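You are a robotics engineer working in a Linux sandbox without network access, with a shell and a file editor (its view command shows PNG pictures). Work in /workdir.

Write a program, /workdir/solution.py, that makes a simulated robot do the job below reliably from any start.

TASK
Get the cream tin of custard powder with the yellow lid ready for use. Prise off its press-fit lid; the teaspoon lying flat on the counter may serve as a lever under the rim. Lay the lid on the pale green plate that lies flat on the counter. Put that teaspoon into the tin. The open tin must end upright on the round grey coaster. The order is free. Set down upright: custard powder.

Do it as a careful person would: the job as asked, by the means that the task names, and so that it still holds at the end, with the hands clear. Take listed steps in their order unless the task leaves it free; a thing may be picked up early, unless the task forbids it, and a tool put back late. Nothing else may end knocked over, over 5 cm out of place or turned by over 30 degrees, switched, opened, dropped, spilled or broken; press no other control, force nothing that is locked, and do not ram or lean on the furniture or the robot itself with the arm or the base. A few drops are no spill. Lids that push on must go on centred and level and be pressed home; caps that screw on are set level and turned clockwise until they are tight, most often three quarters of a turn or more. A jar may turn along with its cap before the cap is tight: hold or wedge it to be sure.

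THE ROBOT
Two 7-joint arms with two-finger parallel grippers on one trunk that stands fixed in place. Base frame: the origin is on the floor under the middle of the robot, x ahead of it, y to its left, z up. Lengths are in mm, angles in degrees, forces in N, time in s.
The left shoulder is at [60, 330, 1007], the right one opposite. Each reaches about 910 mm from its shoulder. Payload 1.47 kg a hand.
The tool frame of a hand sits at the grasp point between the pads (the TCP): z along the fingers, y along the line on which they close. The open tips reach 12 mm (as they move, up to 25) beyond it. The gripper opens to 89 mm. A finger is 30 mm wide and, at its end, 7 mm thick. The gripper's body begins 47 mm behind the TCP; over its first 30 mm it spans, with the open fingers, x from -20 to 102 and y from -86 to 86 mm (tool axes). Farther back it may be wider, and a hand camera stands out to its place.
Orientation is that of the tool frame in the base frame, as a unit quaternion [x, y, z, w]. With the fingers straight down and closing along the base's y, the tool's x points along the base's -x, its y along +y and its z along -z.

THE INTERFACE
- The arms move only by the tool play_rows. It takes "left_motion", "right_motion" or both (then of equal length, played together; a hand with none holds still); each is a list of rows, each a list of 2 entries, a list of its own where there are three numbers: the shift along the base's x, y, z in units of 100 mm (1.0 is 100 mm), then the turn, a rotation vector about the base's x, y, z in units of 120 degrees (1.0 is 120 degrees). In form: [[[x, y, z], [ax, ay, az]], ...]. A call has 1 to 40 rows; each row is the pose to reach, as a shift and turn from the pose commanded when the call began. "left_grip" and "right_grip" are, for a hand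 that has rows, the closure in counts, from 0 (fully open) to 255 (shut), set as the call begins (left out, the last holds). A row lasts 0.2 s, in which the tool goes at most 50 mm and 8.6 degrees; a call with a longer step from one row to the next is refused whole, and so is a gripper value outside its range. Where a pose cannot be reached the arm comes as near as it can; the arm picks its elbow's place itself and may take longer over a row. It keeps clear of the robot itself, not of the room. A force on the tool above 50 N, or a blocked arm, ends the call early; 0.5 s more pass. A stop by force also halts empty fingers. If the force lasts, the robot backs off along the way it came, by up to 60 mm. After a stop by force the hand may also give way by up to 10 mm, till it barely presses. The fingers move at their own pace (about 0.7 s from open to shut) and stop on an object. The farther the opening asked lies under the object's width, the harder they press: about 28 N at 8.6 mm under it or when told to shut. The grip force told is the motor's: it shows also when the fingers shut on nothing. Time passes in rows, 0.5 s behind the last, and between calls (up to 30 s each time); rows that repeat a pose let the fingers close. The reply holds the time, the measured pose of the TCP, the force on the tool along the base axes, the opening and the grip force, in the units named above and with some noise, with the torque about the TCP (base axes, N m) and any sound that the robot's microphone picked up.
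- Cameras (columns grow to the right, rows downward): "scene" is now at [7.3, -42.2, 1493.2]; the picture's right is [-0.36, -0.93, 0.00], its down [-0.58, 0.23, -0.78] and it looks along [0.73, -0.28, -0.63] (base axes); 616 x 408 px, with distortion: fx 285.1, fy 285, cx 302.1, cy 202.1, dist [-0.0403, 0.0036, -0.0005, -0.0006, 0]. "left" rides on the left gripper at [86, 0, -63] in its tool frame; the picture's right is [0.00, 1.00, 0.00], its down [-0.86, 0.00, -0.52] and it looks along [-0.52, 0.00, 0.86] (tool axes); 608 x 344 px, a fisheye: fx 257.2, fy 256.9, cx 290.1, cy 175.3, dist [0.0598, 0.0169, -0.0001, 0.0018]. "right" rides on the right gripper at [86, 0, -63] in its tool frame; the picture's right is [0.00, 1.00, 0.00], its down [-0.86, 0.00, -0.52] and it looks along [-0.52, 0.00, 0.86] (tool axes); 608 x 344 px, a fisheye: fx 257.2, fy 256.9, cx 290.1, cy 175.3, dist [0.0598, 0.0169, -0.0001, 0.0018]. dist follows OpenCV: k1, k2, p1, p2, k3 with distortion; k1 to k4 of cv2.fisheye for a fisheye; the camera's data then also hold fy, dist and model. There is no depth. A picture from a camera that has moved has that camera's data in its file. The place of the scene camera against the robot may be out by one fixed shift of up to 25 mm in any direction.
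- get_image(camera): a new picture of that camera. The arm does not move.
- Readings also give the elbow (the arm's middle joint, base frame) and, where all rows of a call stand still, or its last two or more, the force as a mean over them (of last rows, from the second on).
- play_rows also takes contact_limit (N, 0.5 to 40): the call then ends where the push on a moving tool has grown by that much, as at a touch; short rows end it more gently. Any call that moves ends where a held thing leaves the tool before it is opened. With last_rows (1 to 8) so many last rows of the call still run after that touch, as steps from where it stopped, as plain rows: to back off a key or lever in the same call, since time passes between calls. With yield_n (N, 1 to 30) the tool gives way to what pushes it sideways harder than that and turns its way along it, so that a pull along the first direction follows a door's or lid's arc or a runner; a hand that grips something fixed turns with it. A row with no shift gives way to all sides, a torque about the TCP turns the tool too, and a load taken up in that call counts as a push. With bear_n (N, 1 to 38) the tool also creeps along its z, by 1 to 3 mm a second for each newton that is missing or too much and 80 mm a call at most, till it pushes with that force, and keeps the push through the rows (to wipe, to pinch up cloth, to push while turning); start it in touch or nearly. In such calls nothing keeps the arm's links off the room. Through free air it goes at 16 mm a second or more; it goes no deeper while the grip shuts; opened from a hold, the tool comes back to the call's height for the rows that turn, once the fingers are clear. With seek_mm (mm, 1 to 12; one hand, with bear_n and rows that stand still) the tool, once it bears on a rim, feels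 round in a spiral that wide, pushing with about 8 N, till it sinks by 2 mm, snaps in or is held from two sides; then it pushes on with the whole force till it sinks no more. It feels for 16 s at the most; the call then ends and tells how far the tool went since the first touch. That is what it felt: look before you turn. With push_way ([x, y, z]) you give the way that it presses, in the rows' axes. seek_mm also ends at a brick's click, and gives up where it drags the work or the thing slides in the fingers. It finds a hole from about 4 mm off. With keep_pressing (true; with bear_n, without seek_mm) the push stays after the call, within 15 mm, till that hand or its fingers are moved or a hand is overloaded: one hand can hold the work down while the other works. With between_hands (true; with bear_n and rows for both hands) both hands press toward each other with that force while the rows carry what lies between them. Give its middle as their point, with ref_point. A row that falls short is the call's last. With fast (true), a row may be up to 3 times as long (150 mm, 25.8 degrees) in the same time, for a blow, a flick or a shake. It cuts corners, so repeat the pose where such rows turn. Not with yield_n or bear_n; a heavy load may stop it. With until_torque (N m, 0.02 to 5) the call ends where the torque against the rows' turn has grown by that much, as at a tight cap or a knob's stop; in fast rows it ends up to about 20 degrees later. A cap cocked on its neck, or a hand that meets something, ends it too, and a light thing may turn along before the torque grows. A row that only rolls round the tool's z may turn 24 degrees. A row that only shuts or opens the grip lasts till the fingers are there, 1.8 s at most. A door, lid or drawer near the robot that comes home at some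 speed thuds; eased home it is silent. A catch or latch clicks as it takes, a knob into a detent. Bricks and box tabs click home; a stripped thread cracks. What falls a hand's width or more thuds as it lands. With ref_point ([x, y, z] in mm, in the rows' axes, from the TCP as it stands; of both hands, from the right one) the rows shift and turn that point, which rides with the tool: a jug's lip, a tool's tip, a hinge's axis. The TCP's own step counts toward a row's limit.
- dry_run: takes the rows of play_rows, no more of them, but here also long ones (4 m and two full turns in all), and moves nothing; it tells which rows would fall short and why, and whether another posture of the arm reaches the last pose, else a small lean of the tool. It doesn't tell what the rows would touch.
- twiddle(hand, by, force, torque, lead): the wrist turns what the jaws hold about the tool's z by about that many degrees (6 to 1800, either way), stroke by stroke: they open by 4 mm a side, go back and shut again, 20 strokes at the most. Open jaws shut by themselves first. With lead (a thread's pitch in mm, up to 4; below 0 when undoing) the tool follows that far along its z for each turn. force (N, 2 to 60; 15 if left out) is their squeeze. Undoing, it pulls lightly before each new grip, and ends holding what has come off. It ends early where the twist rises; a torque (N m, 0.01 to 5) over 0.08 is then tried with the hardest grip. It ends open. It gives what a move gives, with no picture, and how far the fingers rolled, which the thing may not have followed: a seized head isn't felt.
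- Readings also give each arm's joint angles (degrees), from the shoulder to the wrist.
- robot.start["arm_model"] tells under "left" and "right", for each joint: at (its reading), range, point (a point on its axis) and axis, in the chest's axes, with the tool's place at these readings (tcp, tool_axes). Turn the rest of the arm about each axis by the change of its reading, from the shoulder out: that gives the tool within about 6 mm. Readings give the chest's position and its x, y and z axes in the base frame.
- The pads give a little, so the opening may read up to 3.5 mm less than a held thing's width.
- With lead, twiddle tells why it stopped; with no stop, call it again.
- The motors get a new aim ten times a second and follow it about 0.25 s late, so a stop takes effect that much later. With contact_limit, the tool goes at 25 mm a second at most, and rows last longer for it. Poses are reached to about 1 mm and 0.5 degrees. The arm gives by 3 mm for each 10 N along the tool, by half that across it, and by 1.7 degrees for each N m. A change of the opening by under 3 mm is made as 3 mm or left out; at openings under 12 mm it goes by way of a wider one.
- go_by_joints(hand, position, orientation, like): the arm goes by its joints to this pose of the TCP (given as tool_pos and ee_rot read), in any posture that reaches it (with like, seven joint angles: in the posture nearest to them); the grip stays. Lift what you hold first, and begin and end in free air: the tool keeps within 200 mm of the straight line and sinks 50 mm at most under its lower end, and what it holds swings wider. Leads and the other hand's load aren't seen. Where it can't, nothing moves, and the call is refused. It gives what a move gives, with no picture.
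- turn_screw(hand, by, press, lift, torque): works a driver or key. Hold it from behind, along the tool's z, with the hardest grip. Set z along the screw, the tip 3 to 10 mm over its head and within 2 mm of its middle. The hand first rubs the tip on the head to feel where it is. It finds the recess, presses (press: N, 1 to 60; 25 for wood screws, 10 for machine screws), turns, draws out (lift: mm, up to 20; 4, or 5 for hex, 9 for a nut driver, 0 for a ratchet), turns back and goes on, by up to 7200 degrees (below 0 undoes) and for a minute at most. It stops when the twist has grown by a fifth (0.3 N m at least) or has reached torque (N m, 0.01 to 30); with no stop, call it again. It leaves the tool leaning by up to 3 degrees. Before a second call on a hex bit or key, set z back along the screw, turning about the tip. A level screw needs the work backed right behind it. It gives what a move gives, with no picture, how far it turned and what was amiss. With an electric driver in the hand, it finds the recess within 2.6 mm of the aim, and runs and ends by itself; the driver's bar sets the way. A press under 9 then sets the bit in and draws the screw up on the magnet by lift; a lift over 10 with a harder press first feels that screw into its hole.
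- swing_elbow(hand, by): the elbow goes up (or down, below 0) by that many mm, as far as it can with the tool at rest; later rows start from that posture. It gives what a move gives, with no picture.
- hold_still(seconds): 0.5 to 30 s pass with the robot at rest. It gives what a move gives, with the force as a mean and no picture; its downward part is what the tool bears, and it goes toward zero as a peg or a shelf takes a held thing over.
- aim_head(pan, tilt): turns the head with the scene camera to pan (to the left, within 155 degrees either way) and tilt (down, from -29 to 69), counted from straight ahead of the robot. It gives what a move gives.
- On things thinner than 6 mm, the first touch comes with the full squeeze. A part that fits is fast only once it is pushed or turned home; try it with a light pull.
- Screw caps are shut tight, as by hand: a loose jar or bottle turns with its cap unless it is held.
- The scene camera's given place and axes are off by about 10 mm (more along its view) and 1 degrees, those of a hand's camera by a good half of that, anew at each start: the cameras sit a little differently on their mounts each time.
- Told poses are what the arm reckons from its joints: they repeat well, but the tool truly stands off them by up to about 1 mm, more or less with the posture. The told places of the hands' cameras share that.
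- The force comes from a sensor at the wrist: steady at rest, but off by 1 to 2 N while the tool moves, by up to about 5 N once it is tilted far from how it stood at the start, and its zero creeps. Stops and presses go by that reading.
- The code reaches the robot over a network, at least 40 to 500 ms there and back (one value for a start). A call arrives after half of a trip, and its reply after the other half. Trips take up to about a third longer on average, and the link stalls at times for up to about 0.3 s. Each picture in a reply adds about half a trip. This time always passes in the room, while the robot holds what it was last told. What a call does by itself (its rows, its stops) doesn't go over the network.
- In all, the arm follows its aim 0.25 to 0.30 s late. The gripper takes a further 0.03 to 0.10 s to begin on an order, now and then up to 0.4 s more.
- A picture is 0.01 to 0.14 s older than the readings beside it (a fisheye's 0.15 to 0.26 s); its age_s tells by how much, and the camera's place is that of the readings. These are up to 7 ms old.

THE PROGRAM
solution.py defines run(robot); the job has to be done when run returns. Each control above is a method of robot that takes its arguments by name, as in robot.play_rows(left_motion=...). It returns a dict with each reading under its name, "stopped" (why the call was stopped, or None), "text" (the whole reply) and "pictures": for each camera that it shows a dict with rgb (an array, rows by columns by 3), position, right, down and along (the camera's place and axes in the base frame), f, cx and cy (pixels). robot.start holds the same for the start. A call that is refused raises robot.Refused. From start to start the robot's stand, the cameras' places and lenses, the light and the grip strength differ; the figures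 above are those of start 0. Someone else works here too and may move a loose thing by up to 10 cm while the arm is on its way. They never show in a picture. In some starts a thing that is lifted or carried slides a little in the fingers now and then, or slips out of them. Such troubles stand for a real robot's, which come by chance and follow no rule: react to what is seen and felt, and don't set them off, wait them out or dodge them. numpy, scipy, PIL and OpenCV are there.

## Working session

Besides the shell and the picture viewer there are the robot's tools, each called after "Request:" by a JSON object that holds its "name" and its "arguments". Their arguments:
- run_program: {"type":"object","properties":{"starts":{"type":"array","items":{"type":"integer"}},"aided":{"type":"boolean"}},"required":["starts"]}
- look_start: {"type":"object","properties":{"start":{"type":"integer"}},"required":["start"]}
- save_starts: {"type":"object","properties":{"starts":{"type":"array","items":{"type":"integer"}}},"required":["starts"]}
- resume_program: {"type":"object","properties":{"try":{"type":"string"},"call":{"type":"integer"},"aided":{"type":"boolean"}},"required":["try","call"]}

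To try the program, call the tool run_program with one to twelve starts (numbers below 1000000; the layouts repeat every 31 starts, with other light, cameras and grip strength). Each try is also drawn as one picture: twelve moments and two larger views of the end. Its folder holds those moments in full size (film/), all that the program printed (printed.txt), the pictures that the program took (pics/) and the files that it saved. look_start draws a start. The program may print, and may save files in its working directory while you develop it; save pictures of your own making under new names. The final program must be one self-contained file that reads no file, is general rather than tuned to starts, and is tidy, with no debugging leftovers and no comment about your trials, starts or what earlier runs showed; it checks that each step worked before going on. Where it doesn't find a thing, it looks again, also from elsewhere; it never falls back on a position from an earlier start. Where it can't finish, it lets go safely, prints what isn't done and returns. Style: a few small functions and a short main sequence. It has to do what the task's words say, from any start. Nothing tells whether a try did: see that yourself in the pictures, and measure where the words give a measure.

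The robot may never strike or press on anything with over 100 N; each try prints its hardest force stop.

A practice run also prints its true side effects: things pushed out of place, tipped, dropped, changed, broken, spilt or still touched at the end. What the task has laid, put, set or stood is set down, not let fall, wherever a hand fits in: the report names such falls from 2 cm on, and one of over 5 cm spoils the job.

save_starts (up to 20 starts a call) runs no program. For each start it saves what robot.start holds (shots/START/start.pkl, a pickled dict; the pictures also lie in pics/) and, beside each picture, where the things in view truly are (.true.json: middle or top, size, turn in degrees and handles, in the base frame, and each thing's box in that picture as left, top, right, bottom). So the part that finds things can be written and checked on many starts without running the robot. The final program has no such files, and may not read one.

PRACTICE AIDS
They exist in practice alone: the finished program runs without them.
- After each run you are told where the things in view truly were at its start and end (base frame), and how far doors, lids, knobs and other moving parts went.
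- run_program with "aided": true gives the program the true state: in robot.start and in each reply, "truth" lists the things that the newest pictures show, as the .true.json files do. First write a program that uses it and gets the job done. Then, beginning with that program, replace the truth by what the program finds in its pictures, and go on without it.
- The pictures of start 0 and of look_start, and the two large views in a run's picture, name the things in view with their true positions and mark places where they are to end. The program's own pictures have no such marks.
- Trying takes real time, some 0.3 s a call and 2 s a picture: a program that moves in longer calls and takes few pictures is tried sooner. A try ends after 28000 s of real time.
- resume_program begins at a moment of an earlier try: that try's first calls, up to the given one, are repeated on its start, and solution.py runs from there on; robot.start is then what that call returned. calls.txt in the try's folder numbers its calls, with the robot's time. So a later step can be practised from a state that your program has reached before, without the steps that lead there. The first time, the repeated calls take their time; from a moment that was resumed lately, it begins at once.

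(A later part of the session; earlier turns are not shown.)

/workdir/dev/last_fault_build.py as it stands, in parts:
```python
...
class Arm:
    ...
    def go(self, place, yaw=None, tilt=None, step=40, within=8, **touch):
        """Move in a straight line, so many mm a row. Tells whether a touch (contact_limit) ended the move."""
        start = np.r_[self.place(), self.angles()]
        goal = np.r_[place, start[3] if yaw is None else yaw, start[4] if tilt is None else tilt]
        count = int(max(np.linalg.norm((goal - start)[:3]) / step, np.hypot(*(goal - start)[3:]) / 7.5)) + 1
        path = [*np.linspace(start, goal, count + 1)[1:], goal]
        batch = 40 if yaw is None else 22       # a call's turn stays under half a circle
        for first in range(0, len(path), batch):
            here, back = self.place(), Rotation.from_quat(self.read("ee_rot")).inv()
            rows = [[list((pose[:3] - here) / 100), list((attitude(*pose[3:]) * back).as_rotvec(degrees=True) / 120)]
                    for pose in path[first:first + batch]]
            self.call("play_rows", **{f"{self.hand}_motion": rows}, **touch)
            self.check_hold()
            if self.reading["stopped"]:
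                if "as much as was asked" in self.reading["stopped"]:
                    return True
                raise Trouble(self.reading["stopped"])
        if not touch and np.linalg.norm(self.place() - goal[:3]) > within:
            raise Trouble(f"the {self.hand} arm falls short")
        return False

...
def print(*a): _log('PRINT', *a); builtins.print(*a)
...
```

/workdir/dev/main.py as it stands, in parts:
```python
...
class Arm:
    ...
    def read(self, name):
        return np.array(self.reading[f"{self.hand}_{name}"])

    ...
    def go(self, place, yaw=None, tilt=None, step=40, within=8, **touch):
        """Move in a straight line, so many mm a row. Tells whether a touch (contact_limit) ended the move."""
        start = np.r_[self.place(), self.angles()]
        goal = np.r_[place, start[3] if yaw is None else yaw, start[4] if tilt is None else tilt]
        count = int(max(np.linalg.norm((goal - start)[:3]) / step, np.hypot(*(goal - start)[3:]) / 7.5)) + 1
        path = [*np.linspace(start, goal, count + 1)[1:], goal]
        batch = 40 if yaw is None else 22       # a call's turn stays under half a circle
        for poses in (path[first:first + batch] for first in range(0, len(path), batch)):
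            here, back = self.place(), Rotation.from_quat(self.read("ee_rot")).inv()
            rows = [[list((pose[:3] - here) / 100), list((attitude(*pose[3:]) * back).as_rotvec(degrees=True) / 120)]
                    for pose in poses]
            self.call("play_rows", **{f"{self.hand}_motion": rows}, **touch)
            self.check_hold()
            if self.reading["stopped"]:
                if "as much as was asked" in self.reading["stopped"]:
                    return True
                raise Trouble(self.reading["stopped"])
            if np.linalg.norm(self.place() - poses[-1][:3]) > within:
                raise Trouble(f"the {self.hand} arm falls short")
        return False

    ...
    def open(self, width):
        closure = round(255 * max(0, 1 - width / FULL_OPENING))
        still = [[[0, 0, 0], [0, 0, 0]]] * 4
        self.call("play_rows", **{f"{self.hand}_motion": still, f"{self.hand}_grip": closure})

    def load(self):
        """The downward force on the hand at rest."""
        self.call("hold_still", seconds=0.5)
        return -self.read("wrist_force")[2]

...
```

Request:
{"name": "run_program", "arguments": {"starts": [0,1,2,3,4,5], "aided": true}}

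```text
start 0: the program ran to its end; ended at 430 s after 245 calls; force stops 0; side effects: none; picture: runs/020_start0/film.png
truly, at the start (base frame, mm): custard powder tin middle [500.0, -100.0, 978.0], turned -90.0 degrees; lid middle [500.0, -100.0, 1035.0], turned -90.0 degrees; side plate middle [500.0, 100.0, 924.0], turned -90.0 degrees; slate coaster middle [530.0, -400.0, 918.0], turned -90.0 degrees; teaspoon middle [450.0, -240.0, 918.0], turned -90.0 degrees; dessert spoon middle [648.0, 166.0, 1008.0], turned 92.0 degrees; dessert spoon middle [663.0, 166.0, 1008.0], turned 93.0 degrees; dessert spoon middle [677.0, 166.0, 1008.0], turned 93.0 degrees; small steel bowl middle [722.0, 42.0, 1039.0], turned -67.0 degrees; dessert spoon middle [691.0, 166.0, 1008.0], turned 94.0 degrees; red beaker middle [686.0, 49.0, 968.0], turned -92.0 degrees; red box lid middle [705.0, -60.0, 991.0], turned -90.0 degrees; long red box lid middle [710.0, -84.0, 1005.0], turned -90.0 degrees
truly, at the end (base frame, mm): custard powder tin middle [531.0, -399.0, 984.0], turned -118.0 degrees; lid middle [500.0, 101.0, 929.0], turned -84.0 degrees; side plate middle [500.0, 100.0, 924.0], turned -90.0 degrees; slate coaster middle [530.0, -400.0, 918.0], turned -90.0 degrees; teaspoon middle [533.0, -388.0, 988.0], turned -99.0 degrees; dessert spoon middle [648.0, 166.0, 1008.0], turned 92.0 degrees; dessert spoon middle [663.0, 166.0, 1008.0], turned 93.0 degrees; dessert spoon middle [677.0, 166.0, 1008.0], turned 93.0 degrees; dessert spoon middle [691.0, 166.0, 1008.0], turned 94.0 degrees; blue sponge middle [550.0, 513.0, 889.0]; blender lid middle [760.0, -305.0, 1159.0], turned -98.0 degrees; blender jug middle [756.0, -332.0, 1030.0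], turned -98.0 degrees; blender beater middle [760.0, -305.0, 951.0], turned to 0.0 degrees (shut 0.0, open 360.0); frosted food box middle [710.0, -128.0, 1005.0], turned -90.0 degrees; red beaker middle [686.0, 49.0, 968.0], turned -92.0 degrees; red pillar candle middle [715.0, -405.0, 1460.0], turned -90.0 degrees
truly, parts that move: blender beater turns from 0 (shut) to 360 (open) degrees: 0 at the start, 0 to 0 on the way, 0 at the end
FAULT turnC
tin_on_coaster: the tin has slid down in the fingers
spoon_in_tin: the right hand does not hold what it should
spoon_in_tin: the teaspoon has moved
Done.

start 1: the program ran to its end; ended at 324 s after 211 calls; force stops 0; side effects: none; picture: runs/020_start1/film.png
truly, at the start (base frame, mm): custard powder tin middle [550.0, -100.0, 978.0], turned -90.0 degrees; lid middle [550.0, -100.0, 1035.0], turned -90.0 degrees; side plate middle [550.0, 100.0, 924.0], turned -90.0 degrees; slate coaster middle [580.0, -400.0, 918.0], turned -90.0 degrees; teaspoon middle [500.0, -240.0, 918.0], turned -90.0 degrees; dessert spoon middle [698.0, 166.0, 1008.0], turned 92.0 degrees; dessert spoon middle [713.0, 166.0, 1008.0], turned 93.0 degrees; dessert spoon middle [727.0, 166.0, 1008.0], turned 93.0 degrees; small steel bowl middle [772.0, 42.0, 1039.0], turned -67.0 degrees; dessert spoon middle [741.0, 166.0, 1008.0], turned 94.0 degrees; red beaker middle [736.0, 49.0, 968.0], turned -92.0 degrees; red box lid middle [755.0, -60.0, 991.0], turned -90.0 degrees; long red box lid middle [760.0, -84.0, 1005.0], turned -90.0 degrees; frosted food box middle [760.0, -128.0, 1005.0], turned -90.0 degrees; cream plate middle [839.0, 52.0, 1036.0], turned -90.0 degrees; white dish rack middle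 [800.0, 0.0, 978.0], turned -90.0 degrees
truly, at the end (base frame, mm): custard powder tin middle [584.0, -399.0, 984.0], turned -121.0 degrees; lid middle [550.0, 99.0, 929.0], turned -90.0 degrees; side plate middle [550.0, 100.0, 924.0], turned -90.0 degrees; slate coaster middle [580.0, -400.0, 918.0], turned -90.0 degrees; teaspoon middle [586.0, -392.0, 987.0], turned -97.0 degrees; dessert spoon middle [698.0, 166.0, 1008.0], turned 92.0 degrees; dessert spoon middle [713.0, 166.0, 1008.0], turned 93.0 degrees; blue sponge middle [600.0, 513.0, 889.0]; dessert spoon middle [727.0, 166.0, 1008.0], turned 93.0 degrees; dessert spoon middle [741.0, 166.0, 1008.0], turned 94.0 degrees; blender lid middle [810.0, -305.0, 1159.0], turned -98.0 degrees; blender jug middle [806.0, -332.0, 1030.0], turned -98.0 degrees
truly, parts that move: blender beater turns from 0 (shut) to 360 (open) degrees: 0 at the start, 0 to 0 on the way, 0 at the end
FAULT spoon_half spoon285
spoon_in_tin: the right hand does not hold what it should
spoon_in_tin: the right hand does not hold what it should
Done.

start 2: the program ran to its end; ended at 354 s after 196 calls; force stops 0; side effects: none; picture: runs/020_start2/film.png
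truly, at the start (base frame, mm): custard powder tin middle [500.0, -50.0, 978.0], turned -90.0 degrees; lid middle [500.0, -50.0, 1035.0], turned -90.0 degrees; side plate middle [500.0, 150.0, 924.0], turned -90.0 degrees; slate coaster middle [530.0, -350.0, 918.0], turned -90.0 degrees; teaspoon middle [450.0, -190.0, 918.0], turned -90.0 degrees; blender lid middle [760.0, -255.0, 1159.0], turned -98.0 degrees; dessert spoon middle [648.0, 216.0, 1008.0], turned 92.0 degrees
truly, at the end (base frame, mm): custard powder tin middle [529.0, -352.0, 984.0], turned -118.0 degrees; lid middle [500.0, 148.0, 929.0], turned -90.0 degrees; side plate middle [500.0, 150.0, 924.0], turned -90.0 degrees; slate coaster middle [530.0, -350.0, 918.0], turned -90.0 degrees; teaspoon middle [530.0, -345.0, 987.0], turned -103.0 degrees; dessert spoon middle [648.0, 216.0, 1008.0], turned 92.0 degrees; dessert spoon middle [663.0, 216.0, 1008.0], turned 93.0 degrees; dessert spoon middle [677.0, 216.0, 1008.0], turned 93.0 degrees; dessert spoon middle [691.0, 216.0, 1008.0], turned 94.0 degrees; blender lid middle [760.0, -255.0, 1159.0], turned -98.0 degrees; blue sponge middle [550.0, 563.0, 889.0]; blender jug middle [756.0, -282.0, 1030.0], turned -98.0 degrees; red beaker middle [686.0, 99.0, 968.0], turned -92.0 degrees; small steel bowl middle [722.0, 92.0, 1039.0], turned -67.0 degrees; blender beater middle [760.0, -255.0, 951.0], turned to 0.0 degrees (shut 0.0, open 360.0)
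truly, parts that move: blender beater turns from 0 (shut) to 360 (open) degrees: 0 at the start, 0 to 0 on the way, 0 at the end
FAULT rim
spoon_in_tin: the teaspoon met the rim
Done.

start 3: the program ran to its end; ended at 405 s after 272 calls; force stops 0; side effects: none; picture: runs/020_start3/film.png
truly, at the start (base frame, mm): custard powder tin middle [500.0, -100.0, 978.0], turned -90.0 degrees; lid middle [500.0, -100.0, 1035.0], turned -90.0 degrees; side plate middle [500.0, 100.0, 924.0], turned -90.0 degrees; slate coaster middle [530.0, -400.0, 918.0], turned -90.0 degrees; teaspoon middle [450.0, -240.0, 918.0], turned -90.0 degrees; dessert spoon middle [648.0, 166.0, 1008.0], turned 92.0 degrees; dessert spoon middle [663.0, 166.0, 1008.0], turned 93.0 degrees; small steel bowl middle [722.0, 42.0, 1039.0], turned -67.0 degrees; dessert spoon middle [677.0, 166.0, 1008.0], turned 93.0 degrees; dessert spoon middle [691.0, 166.0, 1008.0], turned 94.0 degrees; red beaker middle [686.0, 49.0, 968.0], turned -92.0 degrees; red box lid middle [705.0, -60.0, 991.0], turned -90.0 degrees; long red box lid middle [710.0, -84.0, 1005.0], turned -90.0 degrees; frosted food box middle [710.0, -128.0, 1005.0], turned -90.0 degrees; cream plate middle [789.0, 52.0, 1036.0], turned -90.0 degrees; white dish rack middle [750.0, 0.0, 978.0], turned -90.0 degrees
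truly, at the end (base frame, mm): custard powder tin middle [531.0, -400.0, 984.0], turned -123.0 degrees; lid middle [500.0, 107.0, 929.0], turned 91.0 degrees; side plate middle [500.0, 100.0, 924.0], turned -90.0 degrees; slate coaster middle [530.0, -400.0, 918.0], turned -90.0 degrees; teaspoon middle [532.0, -391.0, 988.0], turned -101.0 degrees; dessert spoon middle [648.0, 166.0, 1008.0], turned 92.0 degrees; dessert spoon middle [663.0, 166.0, 1008.0], turned 93.0 degrees; dessert spoon middle [677.0, 166.0, 1008.0], turned 93.0 degrees; blue sponge middle [550.0, 513.0, 889.0]; dessert spoon middle [691.0, 166.0, 1008.0], turned 94.0 degrees; blender lid middle [760.0, -305.0, 1159.0], turned -98.0 degrees; blender jug middle [756.0, -332.0, 1030.0], turned -98.0 degrees; blender beater middle [760.0, -305.0, 951.0], turned to 0.0 degrees (shut 0.0, open 360.0); frosted food box middle [710.0, -128.0, 1005.0], turned -90.0 degrees; red beaker middle [686.0, 49.0, 968.0], turned -92.0 degrees; small steel bowl middle [722.0, 42.0, 1039.0], turned -67.0 degrees
truly, parts that move: blender beater turns from 0 (shut) to 360 (open) degrees: 0 at the start, 0 to 0 on the way, 0 at the end
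FAULT lid_drop40 spoon285 spoon_half
lid_off_tin: the left hand does not hold what it should
spoon_in_tin: the right hand does not hold what it should
spoon_in_tin: the right hand does not hold what it should
Done.

start 4: the program ran to its end; ended at 375 s after 192 calls; force stops 0; side effects: none; picture: runs/020_start4/film.png
truly, at the start (base frame, mm): custard powder tin middle [550.0, -100.0, 978.0], turned -90.0 degrees; lid middle [550.0, -100.0, 1035.0], turned -90.0 degrees; side plate middle [550.0, 100.0, 924.0], turned -90.0 degrees; slate coaster middle [580.0, -400.0, 918.0], turned -90.0 degrees; teaspoon middle [500.0, -240.0, 918.0], turned -90.0 degrees; dishwasher power button middle [352.0, -280.0, 853.0], slid to -0.0 (shut 0.0, open 3.0); dishwasher start button middle [352.0, -320.0, 853.0], slid to -0.0 (shut 0.0, open 3.0)
truly, at the end (base frame, mm): custard powder tin middle [579.0, -401.0, 984.0], turned -120.0 degrees; lid middle [550.0, 99.0, 929.0], turned -90.0 degrees; side plate middle [550.0, 100.0, 924.0], turned -90.0 degrees; slate coaster middle [580.0, -400.0, 918.0], turned -90.0 degrees; teaspoon middle [579.0, -391.0, 988.0], turned -115.0 degrees; dishwasher start button middle [352.0, -320.0, 853.0], slid to -0.0 (shut 0.0, open 3.0); dishwasher power button middle [352.0, -280.0, 853.0], slid to -0.0 (shut 0.0, open 3.0); dessert spoon middle [699.0, 166.0, 1008.0], turned 93.0 degrees; dessert spoon middle [713.0, 166.0, 1008.0], turned 93.0 degrees; blue sponge middle [600.0, 513.0, 889.0]; dessert spoon middle [728.0, 166.0, 1008.0], turned 93.0 degrees; dessert spoon middle [741.0, 166.0, 1008.0], turned 94.0 degrees; blender lid middle [810.0, -305.0, 1159.0], turned -98.0 degrees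; blender jug middle [806.0, -332.0, 1030.0], turned -98.0 degrees
truly, parts that move: dishwasher power button slides from 0 (shut) to 3 (open) mm: -0 at the start, -0 to -0 on the way, -0 at the end; dishwasher start button slides from 0 (shut) to 3 (open) mm: -0 at the start, -0 to -0 on the way, -0 at the end; blender beater turns from 0 (shut) to 360 (open) degrees: 0 at the start, 0 to 0 on the way, 0 at the end
FAULT beside
Done.

start 5: the program ran to its end; ended at 400 s after 246 calls; force stops 0; side effects: none; picture: runs/020_start5/film.png
truly, at the start (base frame, mm): custard powder tin middle [500.0, -50.0, 978.0], turned -90.0 degrees; lid middle [500.0, -50.0, 1035.0], turned -90.0 degrees; side plate middle [500.0, 150.0, 924.0], turned -90.0 degrees; slate coaster middle [530.0, -350.0, 918.0], turned -90.0 degrees; teaspoon middle [450.0, -190.0, 918.0], turned -90.0 degrees; dessert spoon middle [648.0, 216.0, 1008.0], turned 92.0 degrees; dessert spoon middle [663.0, 216.0, 1008.0], turned 93.0 degrees; dessert spoon middle [677.0, 216.0, 1008.0], turned 93.0 degrees; blender lid middle [760.0, -255.0, 1159.0], turned -98.0 degrees
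truly, at the end (base frame, mm): custard powder tin middle [531.0, -352.0, 984.0], turned -120.0 degrees; lid middle [500.0, 149.0, 929.0], turned -96.0 degrees; side plate middle [500.0, 150.0, 924.0], turned -90.0 degrees; slate coaster middle [530.0, -350.0, 918.0], turned -90.0 degrees; teaspoon middle [533.0, -344.0, 987.0], turned -102.0 degrees; dessert spoon middle [648.0, 216.0, 1008.0], turned 92.0 degrees; dessert spoon middle [663.0, 216.0, 1008.0], turned 93.0 degrees; dessert spoon middle [677.0, 216.0, 1008.0], turned 93.0 degrees; dessert spoon middle [691.0, 216.0, 1008.0], turned 94.0 degrees; blender lid middle [760.0, -255.0, 1159.0], turned -98.0 degrees; blue sponge middle [550.0, 563.0, 889.0]; blender jug middle [756.0, -282.0, 1030.0], turned -98.0 degrees; red beaker middle [686.0, 99.0, 968.0], turned -92.0 degrees; small steel bowl middle [722.0, 92.0, 1039.0], turned -67.0 degrees; blender beater middle [760.0, -255.0, 951.0], turned to 0.0 degrees (shut 0.0, open 360.0)
truly, parts that move: blender beater turns from 0 (shut) to 360 (open) degrees: 0 at the start, 0 to 0 on the way, 0 at the end
FAULT spoon285 spoon_half
spoon_in_tin: the right hand does not hold what it should
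spoon_in_tin: the right hand does not hold what it should
spoon_in_tin: the teaspoon is not seen where it was
Done.
```

```bash
cd /workdir && python3 - <<'EOF'
p='dev/main.py'
s=open(p).read()
s=s.replace('''        for poses in (path[first:first + batch] for first in range(0, len(path), batch)):
''','''        for first in range(0, len(path), batch):
            poses = path[first:first + batch]
''')
open(p,'w').write(s)
EOF
cp dev/main.py solution.py; cp dev/main.py dev/main_v2.py; python3 -m pyflakes solution.py 2>&1 | head; awk 'length>120' solution.py; grep -n "truth\|open(\"\|pickle" solution.py; python3 -c "import solution"; wc -l solution.py
```

```text
python3.13: No module named pyflakes
663 solution.py
```

Request:
{"name": "run_program", "arguments": {"starts": [124,125,126,1302,1303,1307,5459,5463,5467,20032,20036,77777]}}

```text
start 124: the program ran to its end; ended at 249 s after 166 calls; force stops 0; side effects: none; picture: runs/021_start124/film.png
truly, at the start (base frame, mm): custard powder tin middle [500.0, -100.0, 978.0], turned -90.0 degrees; lid middle [500.0, -100.0, 1035.0], turned -90.0 degrees; side plate middle [500.0, 100.0, 924.0], turned -90.0 degrees; slate coaster middle [530.0, -400.0, 918.0], turned -90.0 degrees; teaspoon middle [450.0, -240.0, 918.0], turned -90.0 degrees; dessert spoon middle [648.0, 166.0, 1008.0], turned 92.0 degrees; dessert spoon middle [662.0, 166.0, 1008.0], turned 93.0 degrees; dessert spoon middle [677.0, 166.0, 1008.0], turned 93.0 degrees; dessert spoon middle [691.0, 166.0, 1008.0], turned 94.0 degrees; small steel bowl middle [722.0, 42.0, 1039.0], turned -67.0 degrees
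truly, at the end (base frame, mm): custard powder tin middle [531.0, -397.0, 984.0], turned -124.0 degrees; lid middle [501.0, 99.0, 929.0], turned -90.0 degrees; side plate middle [500.0, 100.0, 924.0], turned -90.0 degrees; slate coaster middle [530.0, -400.0, 918.0], turned -90.0 degrees; teaspoon middle [533.0, -391.0, 987.0], turned -97.0 degrees; dessert spoon middle [648.0, 166.0, 1008.0], turned 92.0 degrees; dessert spoon middle [662.0, 166.0, 1008.0], turned 93.0 degrees; dessert spoon middle [677.0, 166.0, 1008.0], turned 93.0 degrees; dessert spoon middle [691.0, 166.0, 1008.0], turned 94.0 degrees; blue sponge middle [550.0, 513.0, 889.0]; blender lid middle [760.0, -305.0, 1159.0], turned -98.0 degrees; blender jug middle [756.0, -332.0, 1030.0], turned -98.0 degrees; blender beater middle [760.0, -305.0, 951.0], turned to 0.0 degrees (shut 0.0, open 360.0); frosted food box middle [710.0, -128.0, 1005.0], turned -90.0 degrees; red beaker middle [686.0, 49.0, 968.0], turned -92.0 degrees; small steel bowl middle [722.0, 42.0, 1039.0], turned -67.0 degrees
truly, parts that move: blender beater turns from 0 (shut) to 360 (open) degrees: 0 at the start, 0 to 0 on the way, 0 at the end
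Done.

start 125: the program ran to its end; ended at 532 s after 376 calls; force stops 0; side effects: none; picture: runs/021_start125/film.png
truly, at the start (base frame, mm): custard powder tin middle [550.0, -100.0, 978.0], turned -90.0 degrees; lid middle [550.0, -100.0, 1035.0], turned -90.0 degrees; side plate middle [550.0, 100.0, 924.0], turned -90.0 degrees; slate coaster middle [580.0, -400.0, 918.0], turned -90.0 degrees; teaspoon middle [500.0, -240.0, 918.0], turned -90.0 degrees; dessert spoon middle [698.0, 166.0, 1008.0], turned 92.0 degrees; dessert spoon middle [713.0, 166.0, 1008.0], turned 93.0 degrees; dessert spoon middle [727.0, 166.0, 1008.0], turned 93.0 degrees; dessert spoon middle [741.0, 166.0, 1008.0], turned 94.0 degrees; small steel bowl middle [772.0, 42.0, 1039.0], turned -67.0 degrees; red beaker middle [736.0, 49.0, 968.0], turned -92.0 degrees
truly, at the end (base frame, mm): custard powder tin middle [583.0, -397.0, 984.0], turned -118.0 degrees; lid middle [551.0, 103.0, 929.0], turned -87.0 degrees; side plate middle [550.0, 100.0, 924.0], turned -90.0 degrees; slate coaster middle [580.0, -400.0, 918.0], turned -90.0 degrees; teaspoon middle [543.0, -289.0, 918.0], turned -88.0 degrees; dessert spoon middle [698.0, 166.0, 1008.0], turned 92.0 degrees; dessert spoon middle [713.0, 166.0, 1008.0], turned 93.0 degrees; blue sponge middle [600.0, 513.0, 889.0]; dessert spoon middle [727.0, 166.0, 1008.0], turned 93.0 degrees; dessert spoon middle [741.0, 166.0, 1008.0], turned 94.0 degrees; blender lid middle [810.0, -305.0, 1159.0], turned -98.0 degrees; blender jug middle [806.0, -332.0, 1030.0], turned -98.0 degrees
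truly, parts that move: blender beater turns from 0 (shut) to 360 (open) degrees: 0 at the start, 0 to 0 on the way, 0 at the end; contact grill switch turns from -7 (shut) to 7 (open) degrees: -7 at the start, -7 to -7 on the way, -7 at the end
tin_on_coaster: the tin has slid down in the fingers
spoon_in_tin: the teaspoon is not seen where it was
spoon_in_tin: the teaspoon is not found
spoon_in_tin: the teaspoon is not found
spoon_in_tin: the teaspoon is not found
spoon_in_tin: the teaspoon is not found
spoon_in_tin: the teaspoon is not found
spoon_in_tin: the teaspoon is not found
spoon_in_tin: the teaspoon is not found
Not done: spoon in tin

start 126: the program ran to its end; ended at 331 s after 204 calls; force stops 0; side effects: none; picture: runs/021_start126/film.png
truly, at the start (base frame, mm): custard powder tin middle [500.0, -50.0, 978.0], turned -90.0 degrees; lid middle [500.0, -50.0, 1035.0], turned -90.0 degrees; side plate middle [500.0, 150.0, 924.0], turned -90.0 degrees; slate coaster middle [530.0, -350.0, 918.0], turned -90.0 degrees; teaspoon middle [450.0, -190.0, 918.0], turned -90.0 degrees; dessert spoon middle [648.0, 216.0, 1008.0], turned 92.0 degrees; dessert spoon middle [663.0, 216.0, 1008.0], turned 93.0 degrees; dessert spoon middle [677.0, 216.0, 1008.0], turned 93.0 degrees; dessert spoon middle [691.0, 216.0, 1008.0], turned 94.0 degrees; small steel bowl middle [722.0, 92.0, 1039.0], turned -67.0 degrees; red beaker middle [686.0, 99.0, 968.0], turned -92.0 degrees; red box lid middle [705.0, -10.0, 991.0], turned -90.0 degrees; long red box lid middle [710.0, -34.0, 1005.0], turned -90.0 degrees
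truly, at the end (base frame, mm): custard powder tin middle [527.0, -350.0, 984.0], turned -121.0 degrees; lid middle [501.0, 150.0, 929.0], turned -94.0 degrees; side plate middle [500.0, 150.0, 924.0], turned -90.0 degrees; slate coaster middle [530.0, -350.0, 918.0], turned -90.0 degrees; teaspoon middle [527.0, -341.0, 990.0], turned -96.0 degrees; dessert spoon middle [648.0, 216.0, 1008.0], turned 92.0 degrees; dessert spoon middle [663.0, 216.0, 1008.0], turned 93.0 degrees; dessert spoon middle [677.0, 216.0, 1008.0], turned 93.0 degrees; dishwasher start button middle [302.0, -270.0, 853.0], slid to -0.0 (shut 0.0, open 3.0); dessert spoon middle [691.0, 216.0, 1008.0], turned 94.0 degrees; dishwasher power button middle [302.0, -230.0, 853.0], slid to -0.0 (shut 0.0, open 3.0); blender lid middle [760.0, -255.0, 1159.0], turned -98.0 degrees; blue sponge middle [550.0, 563.0, 889.0]; blender jug middle [756.0, -282.0, 1030.0], turned -98.0 degrees; red beaker middle [686.0, 99.0, 968.0], turned -92.0 degrees; small steel bowl middle [722.0, 92.0, 1039.0], turned -67.0 degrees
truly, parts that move: dishwasher start button slides from 0 (shut) to 3 (open) mm: -0 at the start, -0 to -0 on the way, -0 at the end; dishwasher power button slides from 0 (shut) to 3 (open) mm: -0 at the start, -0 to -0 on the way, -0 at the end; blender beater turns from 0 (shut) to 360 (open) degrees: 0 at the start, 0 to 0 on the way, 0 at the end
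spoon_in_tin: the right hand does not hold what it should
Done.

start 1302: the program ran to its end; ended at 279 s after 166 calls; force stops 0; side effects: none; picture: runs/021_start1302/film.png
truly, at the start (base frame, mm): custard powder tin middle [500.0, -100.0, 978.0], turned -90.0 degrees; lid middle [500.0, -100.0, 1035.0], turned -90.0 degrees; side plate middle [500.0, 100.0, 924.0], turned -90.0 degrees; slate coaster middle [530.0, -400.0, 918.0], turned -90.0 degrees; teaspoon middle [450.0, -240.0, 918.0], turned -90.0 degrees; dessert spoon middle [648.0, 166.0, 1008.0], turned 92.0 degrees; dessert spoon middle [663.0, 166.0, 1008.0], turned 93.0 degrees; dessert spoon middle [677.0, 166.0, 1008.0], turned 93.0 degrees; dessert spoon middle [691.0, 166.0, 1008.0], turned 94.0 degrees; small steel bowl middle [722.0, 42.0, 1039.0], turned -67.0 degrees
truly, at the end (base frame, mm): custard powder tin middle [533.0, -395.0, 984.0], turned -122.0 degrees; lid middle [500.0, 98.0, 929.0], turned -89.0 degrees; side plate middle [500.0, 100.0, 924.0], turned -90.0 degrees; slate coaster middle [530.0, -400.0, 918.0], turned -90.0 degrees; teaspoon middle [535.0, -389.0, 989.0], turned -104.0 degrees; dessert spoon middle [648.0, 166.0, 1008.0], turned 92.0 degrees; dessert spoon middle [663.0, 166.0, 1008.0], turned 93.0 degrees; dessert spoon middle [677.0, 166.0, 1008.0], turned 93.0 degrees; dessert spoon middle [691.0, 166.0, 1008.0], turned 94.0 degrees; blue sponge middle [550.0, 513.0, 889.0]; blender lid middle [760.0, -305.0, 1159.0], turned -98.0 degrees; blender jug middle [756.0, -332.0, 1030.0], turned -98.0 degrees; blender beater middle [760.0, -305.0, 951.0], turned to 0.0 degrees (shut 0.0, open 360.0); frosted food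 box middle [710.0, -128.0, 1005.0], turned -90.0 degrees; red beaker middle [686.0, 49.0, 968.0], turned -92.0 degrees; small steel bowl middle [722.0, 42.0, 1039.0], turned -67.0 degrees
truly, parts that move: blender beater turns from 0 (shut) to 360 (open) degrees: 0 at the start, 0 to 0 on the way, 0 at the end
Done.

start 1303: the program ran to its end; ended at 904 s after 794 calls; force stops 0; side effects: none; picture: runs/021_start1303/film.png
truly, at the start (base frame, mm): custard powder tin middle [550.0, -100.0, 978.0], turned -90.0 degrees; lid middle [550.0, -100.0, 1035.0], turned -90.0 degrees; side plate middle [550.0, 100.0, 924.0], turned -90.0 degrees; slate coaster middle [580.0, -400.0, 918.0], turned -90.0 degrees; teaspoon middle [500.0, -240.0, 918.0], turned -90.0 degrees; dessert spoon middle [698.0, 166.0, 1008.0], turned 92.0 degrees; dessert spoon middle [713.0, 166.0, 1008.0], turned 93.0 degrees; dessert spoon middle [727.0, 166.0, 1008.0], turned 93.0 degrees; dessert spoon middle [741.0, 166.0, 1008.0], turned 94.0 degrees; small steel bowl middle [772.0, 42.0, 1039.0], turned -67.0 degrees; red beaker middle [736.0, 49.0, 968.0], turned -92.0 degrees
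truly, at the end (base frame, mm): custard powder tin middle [558.0, -212.0, 978.0], turned -93.0 degrees; lid middle [550.0, 98.0, 929.0], turned -88.0 degrees; side plate middle [550.0, 100.0, 924.0], turned -90.0 degrees; slate coaster middle [580.0, -400.0, 918.0], turned -90.0 degrees; teaspoon middle [500.0, -240.0, 918.0], turned -90.0 degrees; dessert spoon middle [698.0, 166.0, 1008.0], turned 92.0 degrees; dessert spoon middle [713.0, 166.0, 1008.0], turned 93.0 degrees; blue sponge middle [600.0, 513.0, 889.0]; dessert spoon middle [727.0, 166.0, 1008.0], turned 93.0 degrees; dessert spoon middle [741.0, 166.0, 1008.0], turned 94.0 degrees; blender lid middle [810.0, -305.0, 1159.0], turned -98.0 degrees; blender jug middle [806.0, -332.0, 1030.0], turned -98.0 degrees
truly, parts that move: blender beater turns from 0 (shut) to 360 (open) degrees: 0 at the start, 0 to 0 on the way, 0 at the end; contact grill switch turns from -7 (shut) to 7 (open) degrees: -7 at the start, -7 to -7 on the way, -7 at the end
tin_on_coaster: the tin has slid down in the fingers
tin_on_coaster: the open tin is not found
tin_on_coaster: the open tin is not found
tin_on_coaster: the open tin is not found
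tin_on_coaster: the open tin is not found
tin_on_coaster: the open tin is not found
tin_on_coaster: the open tin is not found
tin_on_coaster: the open tin is not found
spoon_in_tin: the open tin is not found
spoon_in_tin: the open tin is not found
spoon_in_tin: the open tin is not found
spoon_in_tin: the open tin is not found
spoon_in_tin: the open tin is not found
spoon_in_tin: the open tin is not found
spoon_in_tin: the open tin is not found
spoon_in_tin: the open tin is not found
tin_on_coaster: the open tin is not found
tin_on_coaster: the open tin is not found
tin_on_coaster: the open tin is not found
tin_on_coaster: the open tin is not found
tin_on_coaster: the open tin is not found
tin_on_coaster: the open tin is not found
tin_on_coaster: the open tin is not found
tin_on_coaster: the open tin is not found
Not done: tin on coaster, spoon in tin

start 1307: the program ran to its end; ended at 277 s after 166 calls; force stops 0; side effects: none; picture: runs/021_start1307/film.png
truly, at the start (base frame, mm): custard powder tin middle [500.0, -50.0, 978.0], turned -90.0 degrees; lid middle [500.0, -50.0, 1035.0], turned -90.0 degrees; side plate middle [500.0, 150.0, 924.0], turned -90.0 degrees; slate coaster middle [530.0, -350.0, 918.0], turned -90.0 degrees; teaspoon middle [450.0, -190.0, 918.0], turned -90.0 degrees; dessert spoon middle [648.0, 216.0, 1008.0], turned 92.0 degrees; blender lid middle [760.0, -255.0, 1159.0], turned -98.0 degrees; dessert spoon middle [663.0, 216.0, 1008.0], turned 93.0 degrees; frosted food box middle [710.0, -78.0, 1005.0], turned -90.0 degrees; dessert spoon middle [677.0, 216.0, 1008.0], turned 93.0 degrees; small steel bowl middle [722.0, 92.0, 1039.0], turned -67.0 degrees
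truly, at the end (base frame, mm): custard powder tin middle [529.0, -350.0, 984.0], turned -122.0 degrees; lid middle [500.0, 149.0, 929.0], turned -90.0 degrees; side plate middle [500.0, 150.0, 924.0], turned -90.0 degrees; slate coaster middle [530.0, -350.0, 918.0], turned -90.0 degrees; teaspoon middle [530.0, -339.0, 988.0], turned -100.0 degrees; dessert spoon middle [648.0, 216.0, 1008.0], turned 92.0 degrees; dessert spoon middle [663.0, 216.0, 1008.0], turned 93.0 degrees; dessert spoon middle [677.0, 216.0, 1008.0], turned 93.0 degrees; dessert spoon middle [691.0, 216.0, 1008.0], turned 94.0 degrees; blue sponge middle [550.0, 563.0, 889.0]; blender lid middle [760.0, -255.0, 1159.0], turned -98.0 degrees; blender jug middle [756.0, -282.0, 1030.0], turned -98.0 degrees; red beaker middle [686.0, 99.0, 968.0], turned -92.0 degrees; small steel bowl middle [722.0, 92.0, 1039.0], turned -67.0 degrees; blender beater middle [760.0, -255.0, 951.0], turned to 0.0 degrees (shut 0.0, open 360.0)
truly, parts that move: blender beater turns from 0 (shut) to 360 (open) degrees: 0 at the start, 0 to 0 on the way, 0 at the end
Done.

start 5459: the program ran to its end; ended at 485 s after 283 calls; force stops 0; side effects: none; picture: runs/021_start5459/film.png
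truly, at the start (base frame, mm): custard powder tin middle [500.0, -100.0, 978.0], turned -90.0 degrees; lid middle [500.0, -100.0, 1035.0], turned -90.0 degrees; side plate middle [500.0, 100.0, 924.0], turned -90.0 degrees; slate coaster middle [530.0, -400.0, 918.0], turned -90.0 degrees; teaspoon middle [450.0, -240.0, 918.0], turned -90.0 degrees; dessert spoon middle [648.0, 166.0, 1008.0], turned 92.0 degrees; small steel bowl middle [722.0, 42.0, 1039.0], turned -67.0 degrees; dessert spoon middle [662.0, 166.0, 1008.0], turned 93.0 degrees; dessert spoon middle [677.0, 166.0, 1008.0], turned 93.0 degrees; dessert spoon middle [691.0, 166.0, 1008.0], turned 94.0 degrees; red beaker middle [686.0, 49.0, 968.0], turned -92.0 degrees; red box lid middle [705.0, -60.0, 991.0], turned -90.0 degrees; long red box lid middle [710.0, -84.0, 1005.0], turned -90.0 degrees; frosted food box middle [710.0, -128.0, 1005.0], turned -90.0 degrees; cream plate middle [789.0, 52.0, 1036.0], turned -90.0 degrees; white dish rack middle [750.0, 0.0, 978.0], turned -90.0 degrees
truly, at the end (base frame, mm): custard powder tin middle [531.0, -398.0, 984.0], turned -101.0 degrees; lid middle [501.0, 100.0, 929.0], turned -85.0 degrees; side plate middle [500.0, 100.0, 924.0], turned -90.0 degrees; slate coaster middle [530.0, -400.0, 918.0], turned -90.0 degrees; teaspoon middle [532.0, -389.0, 988.0], turned -101.0 degrees; dessert spoon middle [648.0, 166.0, 1008.0], turned 92.0 degrees; dessert spoon middle [662.0, 166.0, 1008.0], turned 93.0 degrees; dessert spoon middle [677.0, 166.0, 1008.0], turned 93.0 degrees; dessert spoon middle [691.0, 166.0, 1008.0], turned 94.0 degrees; blue sponge middle [550.0, 513.0, 889.0]; blender lid middle [760.0, -305.0, 1159.0], turned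 -98.0 degrees; blender jug middle [756.0, -332.0, 1030.0], turned -98.0 degrees; blender beater middle [760.0, -305.0, 951.0], turned to 0.0 degrees (shut 0.0, open 360.0); frosted food box middle [710.0, -128.0, 1005.0], turned -90.0 degrees; red beaker middle [686.0, 49.0, 968.0], turned -92.0 degrees; red pillar candle middle [715.0, -405.0, 1460.0], turned -90.0 degrees
truly, parts that move: blender beater turns from 0 (shut) to 360 (open) degrees: 0 at the start, 0 to 0 on the way, 0 at the end
lid_off_tin: the left hand does not hold what it should
tin_on_coaster: the tin has slid down in the fingers
tin_on_coaster: it found no way there; nothing moved
tin_on_coaster: the tin has slid down in the fingers
tin_on_coaster: the tin has slid down in the fingers
Done.

start 5463: the program ran to its end; ended at 390 s after 221 calls; force stops 0; side effects: none; picture: runs/021_start5463/film.png
truly, at the start (base frame, mm): custard powder tin middle [550.0, -100.0, 978.0], turned -90.0 degrees; lid middle [550.0, -100.0, 1035.0], turned -90.0 degrees; side plate middle [550.0, 100.0, 924.0], turned -90.0 degrees; slate coaster middle [580.0, -400.0, 918.0], turned -90.0 degrees; teaspoon middle [500.0, -240.0, 918.0], turned -90.0 degrees; dessert spoon middle [698.0, 166.0, 1008.0], turned 92.0 degrees
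truly, at the end (base frame, mm): custard powder tin middle [580.0, -399.0, 984.0], turned -121.0 degrees; lid middle [549.0, 98.0, 929.0], turned -87.0 degrees; side plate middle [550.0, 100.0, 924.0], turned -90.0 degrees; slate coaster middle [580.0, -400.0, 918.0], turned -90.0 degrees; teaspoon middle [581.0, -393.0, 987.0], turned -96.0 degrees; dessert spoon middle [698.0, 166.0, 1008.0], turned 92.0 degrees; dessert spoon middle [712.0, 166.0, 1008.0], turned 93.0 degrees; blue sponge middle [600.0, 513.0, 889.0]; dessert spoon middle [727.0, 166.0, 1008.0], turned 93.0 degrees; dessert spoon middle [741.0, 166.0, 1008.0], turned 94.0 degrees; blender lid middle [810.0, -305.0, 1159.0], turned -98.0 degrees; blender jug middle [806.0, -332.0, 1030.0], turned -98.0 degrees
truly, parts that move: blender beater turns from 0 (shut) to 360 (open) degrees: 0 at the start, 0 to 0 on the way, 0 at the end; counter soap pump slides from 0 (shut) to 13 (open) mm: -0 at the start, -0 to -0 on the way, -0 at the end
spoon_in_tin: the teaspoon is not seen where it was
spoon_in_tin: the right hand does not hold what it should
Done.

start 5467: the program ran to its end; ended at 289 s after 166 calls; force stops 0; side effects: none; picture: runs/021_start5467/film.png
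truly, at the start (base frame, mm): custard powder tin middle [500.0, -50.0, 978.0], turned -90.0 degrees; lid middle [500.0, -50.0, 1035.0], turned -90.0 degrees; side plate middle [500.0, 150.0, 924.0], turned -90.0 degrees; slate coaster middle [530.0, -350.0, 918.0], turned -90.0 degrees; teaspoon middle [450.0, -190.0, 918.0], turned -90.0 degrees; dessert spoon middle [648.0, 216.0, 1008.0], turned 92.0 degrees; dessert spoon middle [663.0, 216.0, 1008.0], turned 93.0 degrees; blender lid middle [760.0, -255.0, 1159.0], turned -98.0 degrees; dessert spoon middle [677.0, 216.0, 1008.0], turned 93.0 degrees; red pillar candle middle [715.0, -355.0, 1460.0], turned -90.0 degrees
truly, at the end (base frame, mm): custard powder tin middle [532.0, -348.0, 984.0], turned -119.0 degrees; lid middle [500.0, 148.0, 929.0], turned -90.0 degrees; side plate middle [500.0, 150.0, 924.0], turned -90.0 degrees; slate coaster middle [530.0, -350.0, 918.0], turned -90.0 degrees; teaspoon middle [532.0, -340.0, 987.0], turned -106.0 degrees; dessert spoon middle [648.0, 216.0, 1008.0], turned 92.0 degrees; dessert spoon middle [663.0, 216.0, 1008.0], turned 93.0 degrees; dessert spoon middle [677.0, 216.0, 1008.0], turned 93.0 degrees; dessert spoon middle [691.0, 216.0, 1008.0], turned 94.0 degrees; blue sponge middle [550.0, 563.0, 889.0]; blender lid middle [760.0, -255.0, 1159.0], turned -98.0 degrees; blender jug middle [756.0, -282.0, 1030.0], turned -98.0 degrees; red beaker middle [686.0, 99.0, 968.0], turned -92.0 degrees; small steel bowl middle [722.0, 92.0, 1039.0], turned -67.0 degrees; blender beater middle [760.0, -255.0, 951.0], turned to 0.0 degrees (shut 0.0, open 360.0); red pillar candle middle [715.0, -355.0, 1460.0], turned -90.0 degrees
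truly, parts that move: blender beater turns from 0 (shut) to 360 (open) degrees: 0 at the start, 0 to 0 on the way, 0 at the end
Done.

start 20032: the program ran to its end; ended at 241 s after 165 calls; force stops 0; side effects: none; picture: runs/021_start20032/film.png
truly, at the start (base frame, mm): custard powder tin middle [500.0, -100.0, 978.0], turned -90.0 degrees; lid middle [500.0, -100.0, 1035.0], turned -90.0 degrees; side plate middle [500.0, 100.0, 924.0], turned -90.0 degrees; slate coaster middle [530.0, -400.0, 918.0], turned -90.0 degrees; teaspoon middle [450.0, -240.0, 918.0], turned -90.0 degrees; dessert spoon middle [648.0, 166.0, 1008.0], turned 92.0 degrees; dessert spoon middle [663.0, 166.0, 1008.0], turned 93.0 degrees; small steel bowl middle [722.0, 42.0, 1039.0], turned -67.0 degrees; dessert spoon middle [677.0, 166.0, 1008.0], turned 93.0 degrees; dessert spoon middle [691.0, 166.0, 1008.0], turned 94.0 degrees; red beaker middle [686.0, 49.0, 968.0], turned -92.0 degrees; red box lid middle [705.0, -60.0, 991.0], turned -90.0 degrees; long red box lid middle [710.0, -84.0, 1005.0], turned -90.0 degrees; cream plate middle [789.0, 52.0, 1036.0], turned -90.0 degrees; dishwasher power button middle [302.0, -280.0, 853.0], slid to -0.0 (shut 0.0, open 3.0); frosted food box middle [710.0, -128.0, 1005.0], turned -90.0 degrees
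truly, at the end (base frame, mm): custard powder tin middle [529.0, -398.0, 984.0], turned -123.0 degrees; lid middle [501.0, 99.0, 929.0], turned -90.0 degrees; side plate middle [500.0, 100.0, 924.0], turned -90.0 degrees; slate coaster middle [530.0, -400.0, 918.0], turned -90.0 degrees; teaspoon middle [530.0, -392.0, 987.0], turned -96.0 degrees; dessert spoon middle [648.0, 166.0, 1008.0], turned 92.0 degrees; dishwasher start button middle [302.0, -320.0, 853.0], slid to -0.0 (shut 0.0, open 3.0); dessert spoon middle [663.0, 166.0, 1008.0], turned 93.0 degrees; dishwasher power button middle [302.0, -280.0, 853.0], slid to -0.0 (shut 0.0, open 3.0); dessert spoon middle [677.0, 166.0, 1008.0], turned 93.0 degrees; dessert spoon middle [691.0, 166.0, 1008.0], turned 94.0 degrees; blue sponge middle [550.0, 513.0, 889.0]; blender lid middle [760.0, -305.0, 1159.0], turned -98.0 degrees; blender jug middle [756.0, -332.0, 1030.0], turned -98.0 degrees; blender beater middle [760.0, -305.0, 951.0], turned to 0.0 degrees (shut 0.0, open 360.0); frosted food box middle [710.0, -128.0, 1005.0], turned -90.0 degrees
truly, parts that move: dishwasher power button slides from 0 (shut) to 3 (open) mm: -0 at the start, -0 to -0 on the way, -0 at the end; dishwasher start button slides from 0 (shut) to 3 (open) mm: -0 at the start, -0 to -0 on the way, -0 at the end; blender beater turns from 0 (shut) to 360 (open) degrees: 0 at the start, 0 to 0 on the way, 0 at the end
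Done.

start 20036: the program ran to its end; ended at 413 s after 239 calls; force stops 0; side effects: none; picture: runs/021_start20036/film.png
truly, at the start (base frame, mm): custard powder tin middle [550.0, -100.0, 978.0], turned -90.0 degrees; lid middle [550.0, -100.0, 1035.0], turned -90.0 degrees; side plate middle [550.0, 100.0, 924.0], turned -90.0 degrees; slate coaster middle [580.0, -400.0, 918.0], turned -90.0 degrees; teaspoon middle [500.0, -240.0, 918.0], turned -90.0 degrees; dessert spoon middle [698.0, 166.0, 1008.0], turned 92.0 degrees
truly, at the end (base frame, mm): custard powder tin middle [581.0, -401.0, 984.0], turned -118.0 degrees; lid middle [549.0, 99.0, 929.0], turned -88.0 degrees; side plate middle [550.0, 100.0, 924.0], turned -90.0 degrees; slate coaster middle [580.0, -400.0, 918.0], turned -90.0 degrees; teaspoon middle [583.0, -395.0, 986.0], turned -96.0 degrees; dessert spoon middle [698.0, 166.0, 1008.0], turned 92.0 degrees; dessert spoon middle [712.0, 166.0, 1008.0], turned 93.0 degrees; blue sponge middle [600.0, 513.0, 889.0]; dessert spoon middle [727.0, 166.0, 1008.0], turned 93.0 degrees; dessert spoon middle [741.0, 166.0, 1008.0], turned 94.0 degrees; blender lid middle [810.0, -305.0, 1159.0], turned -98.0 degrees; blender jug middle [806.0, -332.0, 1030.0], turned -98.0 degrees
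truly, parts that move: blender beater turns from 0 (shut) to 360 (open) degrees: 0 at the start, 0 to 0 on the way, 0 at the end; counter soap pump slides from 0 (shut) to 13 (open) mm: -0 at the start, -0 to -0 on the way, -0 at the end
spoon_in_tin: the teaspoon is not seen where it was
spoon_in_tin: the right hand does not hold what it should
spoon_in_tin: the right hand does not hold what it should
Done.

start 77777: the program ran to its end; ended at 334 s after 180 calls; force stops 0; side effects: none; picture: runs/021_start77777/film.png
truly, at the start (base frame, mm): custard powder tin middle [500.0, -50.0, 978.0], turned -90.0 degrees; lid middle [500.0, -50.0, 1035.0], turned -90.0 degrees; side plate middle [500.0, 150.0, 924.0], turned -90.0 degrees; slate coaster middle [530.0, -350.0, 918.0], turned -90.0 degrees; teaspoon middle [450.0, -190.0, 918.0], turned -90.0 degrees; dessert spoon middle [648.0, 216.0, 1008.0], turned 92.0 degrees; dessert spoon middle [663.0, 216.0, 1008.0], turned 93.0 degrees; dessert spoon middle [677.0, 216.0, 1008.0], turned 93.0 degrees; small steel bowl middle [722.0, 92.0, 1039.0], turned -67.0 degrees; dessert spoon middle [691.0, 216.0, 1008.0], turned 94.0 degrees; red beaker middle [686.0, 99.0, 968.0], turned -92.0 degrees; red box lid middle [705.0, -10.0, 991.0], turned -90.0 degrees; long red box lid middle [710.0, -34.0, 1005.0], turned -90.0 degrees; frosted food box middle [710.0, -78.0, 1005.0], turned -90.0 degrees
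truly, at the end (base frame, mm): custard powder tin middle [533.0, -349.0, 984.0], turned -118.0 degrees; lid middle [500.0, 148.0, 929.0], turned -90.0 degrees; side plate middle [500.0, 150.0, 924.0], turned -90.0 degrees; slate coaster middle [530.0, -350.0, 918.0], turned -90.0 degrees; teaspoon middle [536.0, -341.0, 987.0], turned -98.0 degrees; dessert spoon middle [648.0, 216.0, 1008.0], turned 92.0 degrees; dessert spoon middle [663.0, 216.0, 1008.0], turned 93.0 degrees; dessert spoon middle [677.0, 216.0, 1008.0], turned 93.0 degrees; dessert spoon middle [691.0, 216.0, 1008.0], turned 94.0 degrees; blue sponge middle [550.0, 563.0, 889.0]; blender lid middle [760.0, -255.0, 1159.0], turned -98.0 degrees; blender jug middle [756.0, -282.0, 1030.0], turned -98.0 degrees; red beaker middle [686.0, 99.0, 968.0], turned -92.0 degrees; small steel bowl middle [722.0, 92.0, 1039.0], turned -67.0 degrees; blender beater middle [760.0, -255.0, 951.0], turned to 0.0 degrees (shut 0.0, open 360.0)
truly, parts that move: blender beater turns from 0 (shut) to 360 (open) degrees: 0 at the start, 0 to 0 on the way, 0 at the end
spoon_in_tin: the teaspoon has moved
Done.
```

```bash
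cd /workdir && ls runs/021_start125/pics | head -8; ls runs/021_start125/pics | wc -l; ls runs/021_start1303/pics | wc -l; cat runs/021_start125/pics/$(ls runs/021_start125/pics | grep json | sed -n 5p); cat > dev/replay.py <<'EOF'
"""load the pictures of an unaided try, and redo its calibration"""
import sys, json, glob, os, pickle, numpy as np, cv2
sys.path.insert(0, '/workdir/dev')
import main as M
def pics(run):
    out = []
    for f in sorted(glob.glob(f'/workdir/runs/{run}/pics/*.png')):
        hand = f[:-4].split('_')[-1]
        if hand not in ('left', 'right') or not os.path.exists(f[:-4] + '.json'): continue
        j = json.load(open(f[:-4] + '.json'))
        out.append((os.path.basename(f)[:-4], hand, j, f))
    return out
if __name__ == '__main__':
    for n, h, j, f in pics(sys.argv[1])[:14]: print(n, j)
EOF
python3 dev/replay.py 021_start125 | cut -c1-330 | head -6
```

```text
000_left.json
000_left.png
000_right.json
000_right.png
000_scene.json
000_scene.png
003_left.json
003_left.png
278
688
{"position": [439.8, 116.1, 1245.9], "right": [-1.0, 0.0003, 0.0022], "down": [-0.0006, 0.9137, -0.4065], "along": [-0.002, -0.4065, -0.9137], "f": 257.2, "cx": 290.1, "cy": 175.3, "fy": 256.9, "dist": [0.0598, 0.0169, -0.0001, 0.0018], "model": "fisheye", "age_s": 0.237}000_left {'position': [291.9, 98.9, 1295.9], 'right': [0.0033, 1.0, 0.0002], 'down': [0.8558, -0.0029, 0.5174], 'along': [0.5174, -0.0015, -0.8558], 'f': 257.2, 'cx': 290.1, 'cy': 175.3, 'fy': 256.9, 'dist': [0.0598, 0.0169, -0.0001, 0.0018], 'model': 'fisheye', 'age_s': 0.241}
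000_right {'position': [155.0, -209.8, 1373.1], 'right': [0.0046, 1.0, 0.0006], 'down': [0.8563, -0.0043, 0.5164], 'along': [0.5164, -0.0018, -0.8563], 'f': 257.2, 'cx': 290.1, 'cy': 175.3, 'fy': 256.9, 'dist': [0.0598, 0.0169, -0.0001, 0.0018], 'model': 'fisheye', 'age_s': 0.199}
003_left {'position': [353.7, 30.4, 1202.2], 'right': [0.003, 1.0, 0.0002], 'down': [0.8559, -0.0027, 0.5171], 'along': [0.5171, -0.0013, -0.8559], 'f': 257.2, 'cx': 290.1, 'cy': 175.3, 'fy': 256.9, 'dist': [0.0598, 0.0169, -0.0001, 0.0018], 'model': 'fisheye', 'age_s': 0.234}
006_left {'position': [439.8, 116.1, 1245.9], 'right': [-1.0, 0.0003, 0.0022], 'down': [-0.0006, 0.9137, -0.4065], 'along': [-0.002, -0.4065, -0.9137], 'f': 257.2, 'cx': 290.1, 'cy': 175.3, 'fy': 256.9, 'dist': [0.0598, 0.0169, -0.0001, 0.0018], 'model': 'fisheye', 'age_s': 0.237}
008_left {'position': [526.2, 30.4, 1202.1], 'right': [-0.0024, -1.0, -0.0039], 'down': [-0.8554, 0.0, 0.518], 'along': [-0.518, 0.0046, -0.8554], 'f': 257.2, 'cx': 290.1, 'cy': 175.3, 'fy': 256.9, 'dist': [0.0598, 0.0169, -0.0001, 0.0018], 'model': 'fisheye', 'age_s': 0.233}
011_left {'position': [422.1, 30.8, 1240.3], 'right': [-0.0048, -1.0, -0.0001], 'down': [-0.9979, 0.0048, -0.0652], 'along': [0.0652, -0.0003, -0.9979], 'f': 257.2, 'cx': 290.1, 'cy': 175.3, 'fy': 256.9, 'dist': [0.0598, 0.0169, -0.0001, 0.0018], 'model': 'fisheye', 'age_s': 0.212}
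```

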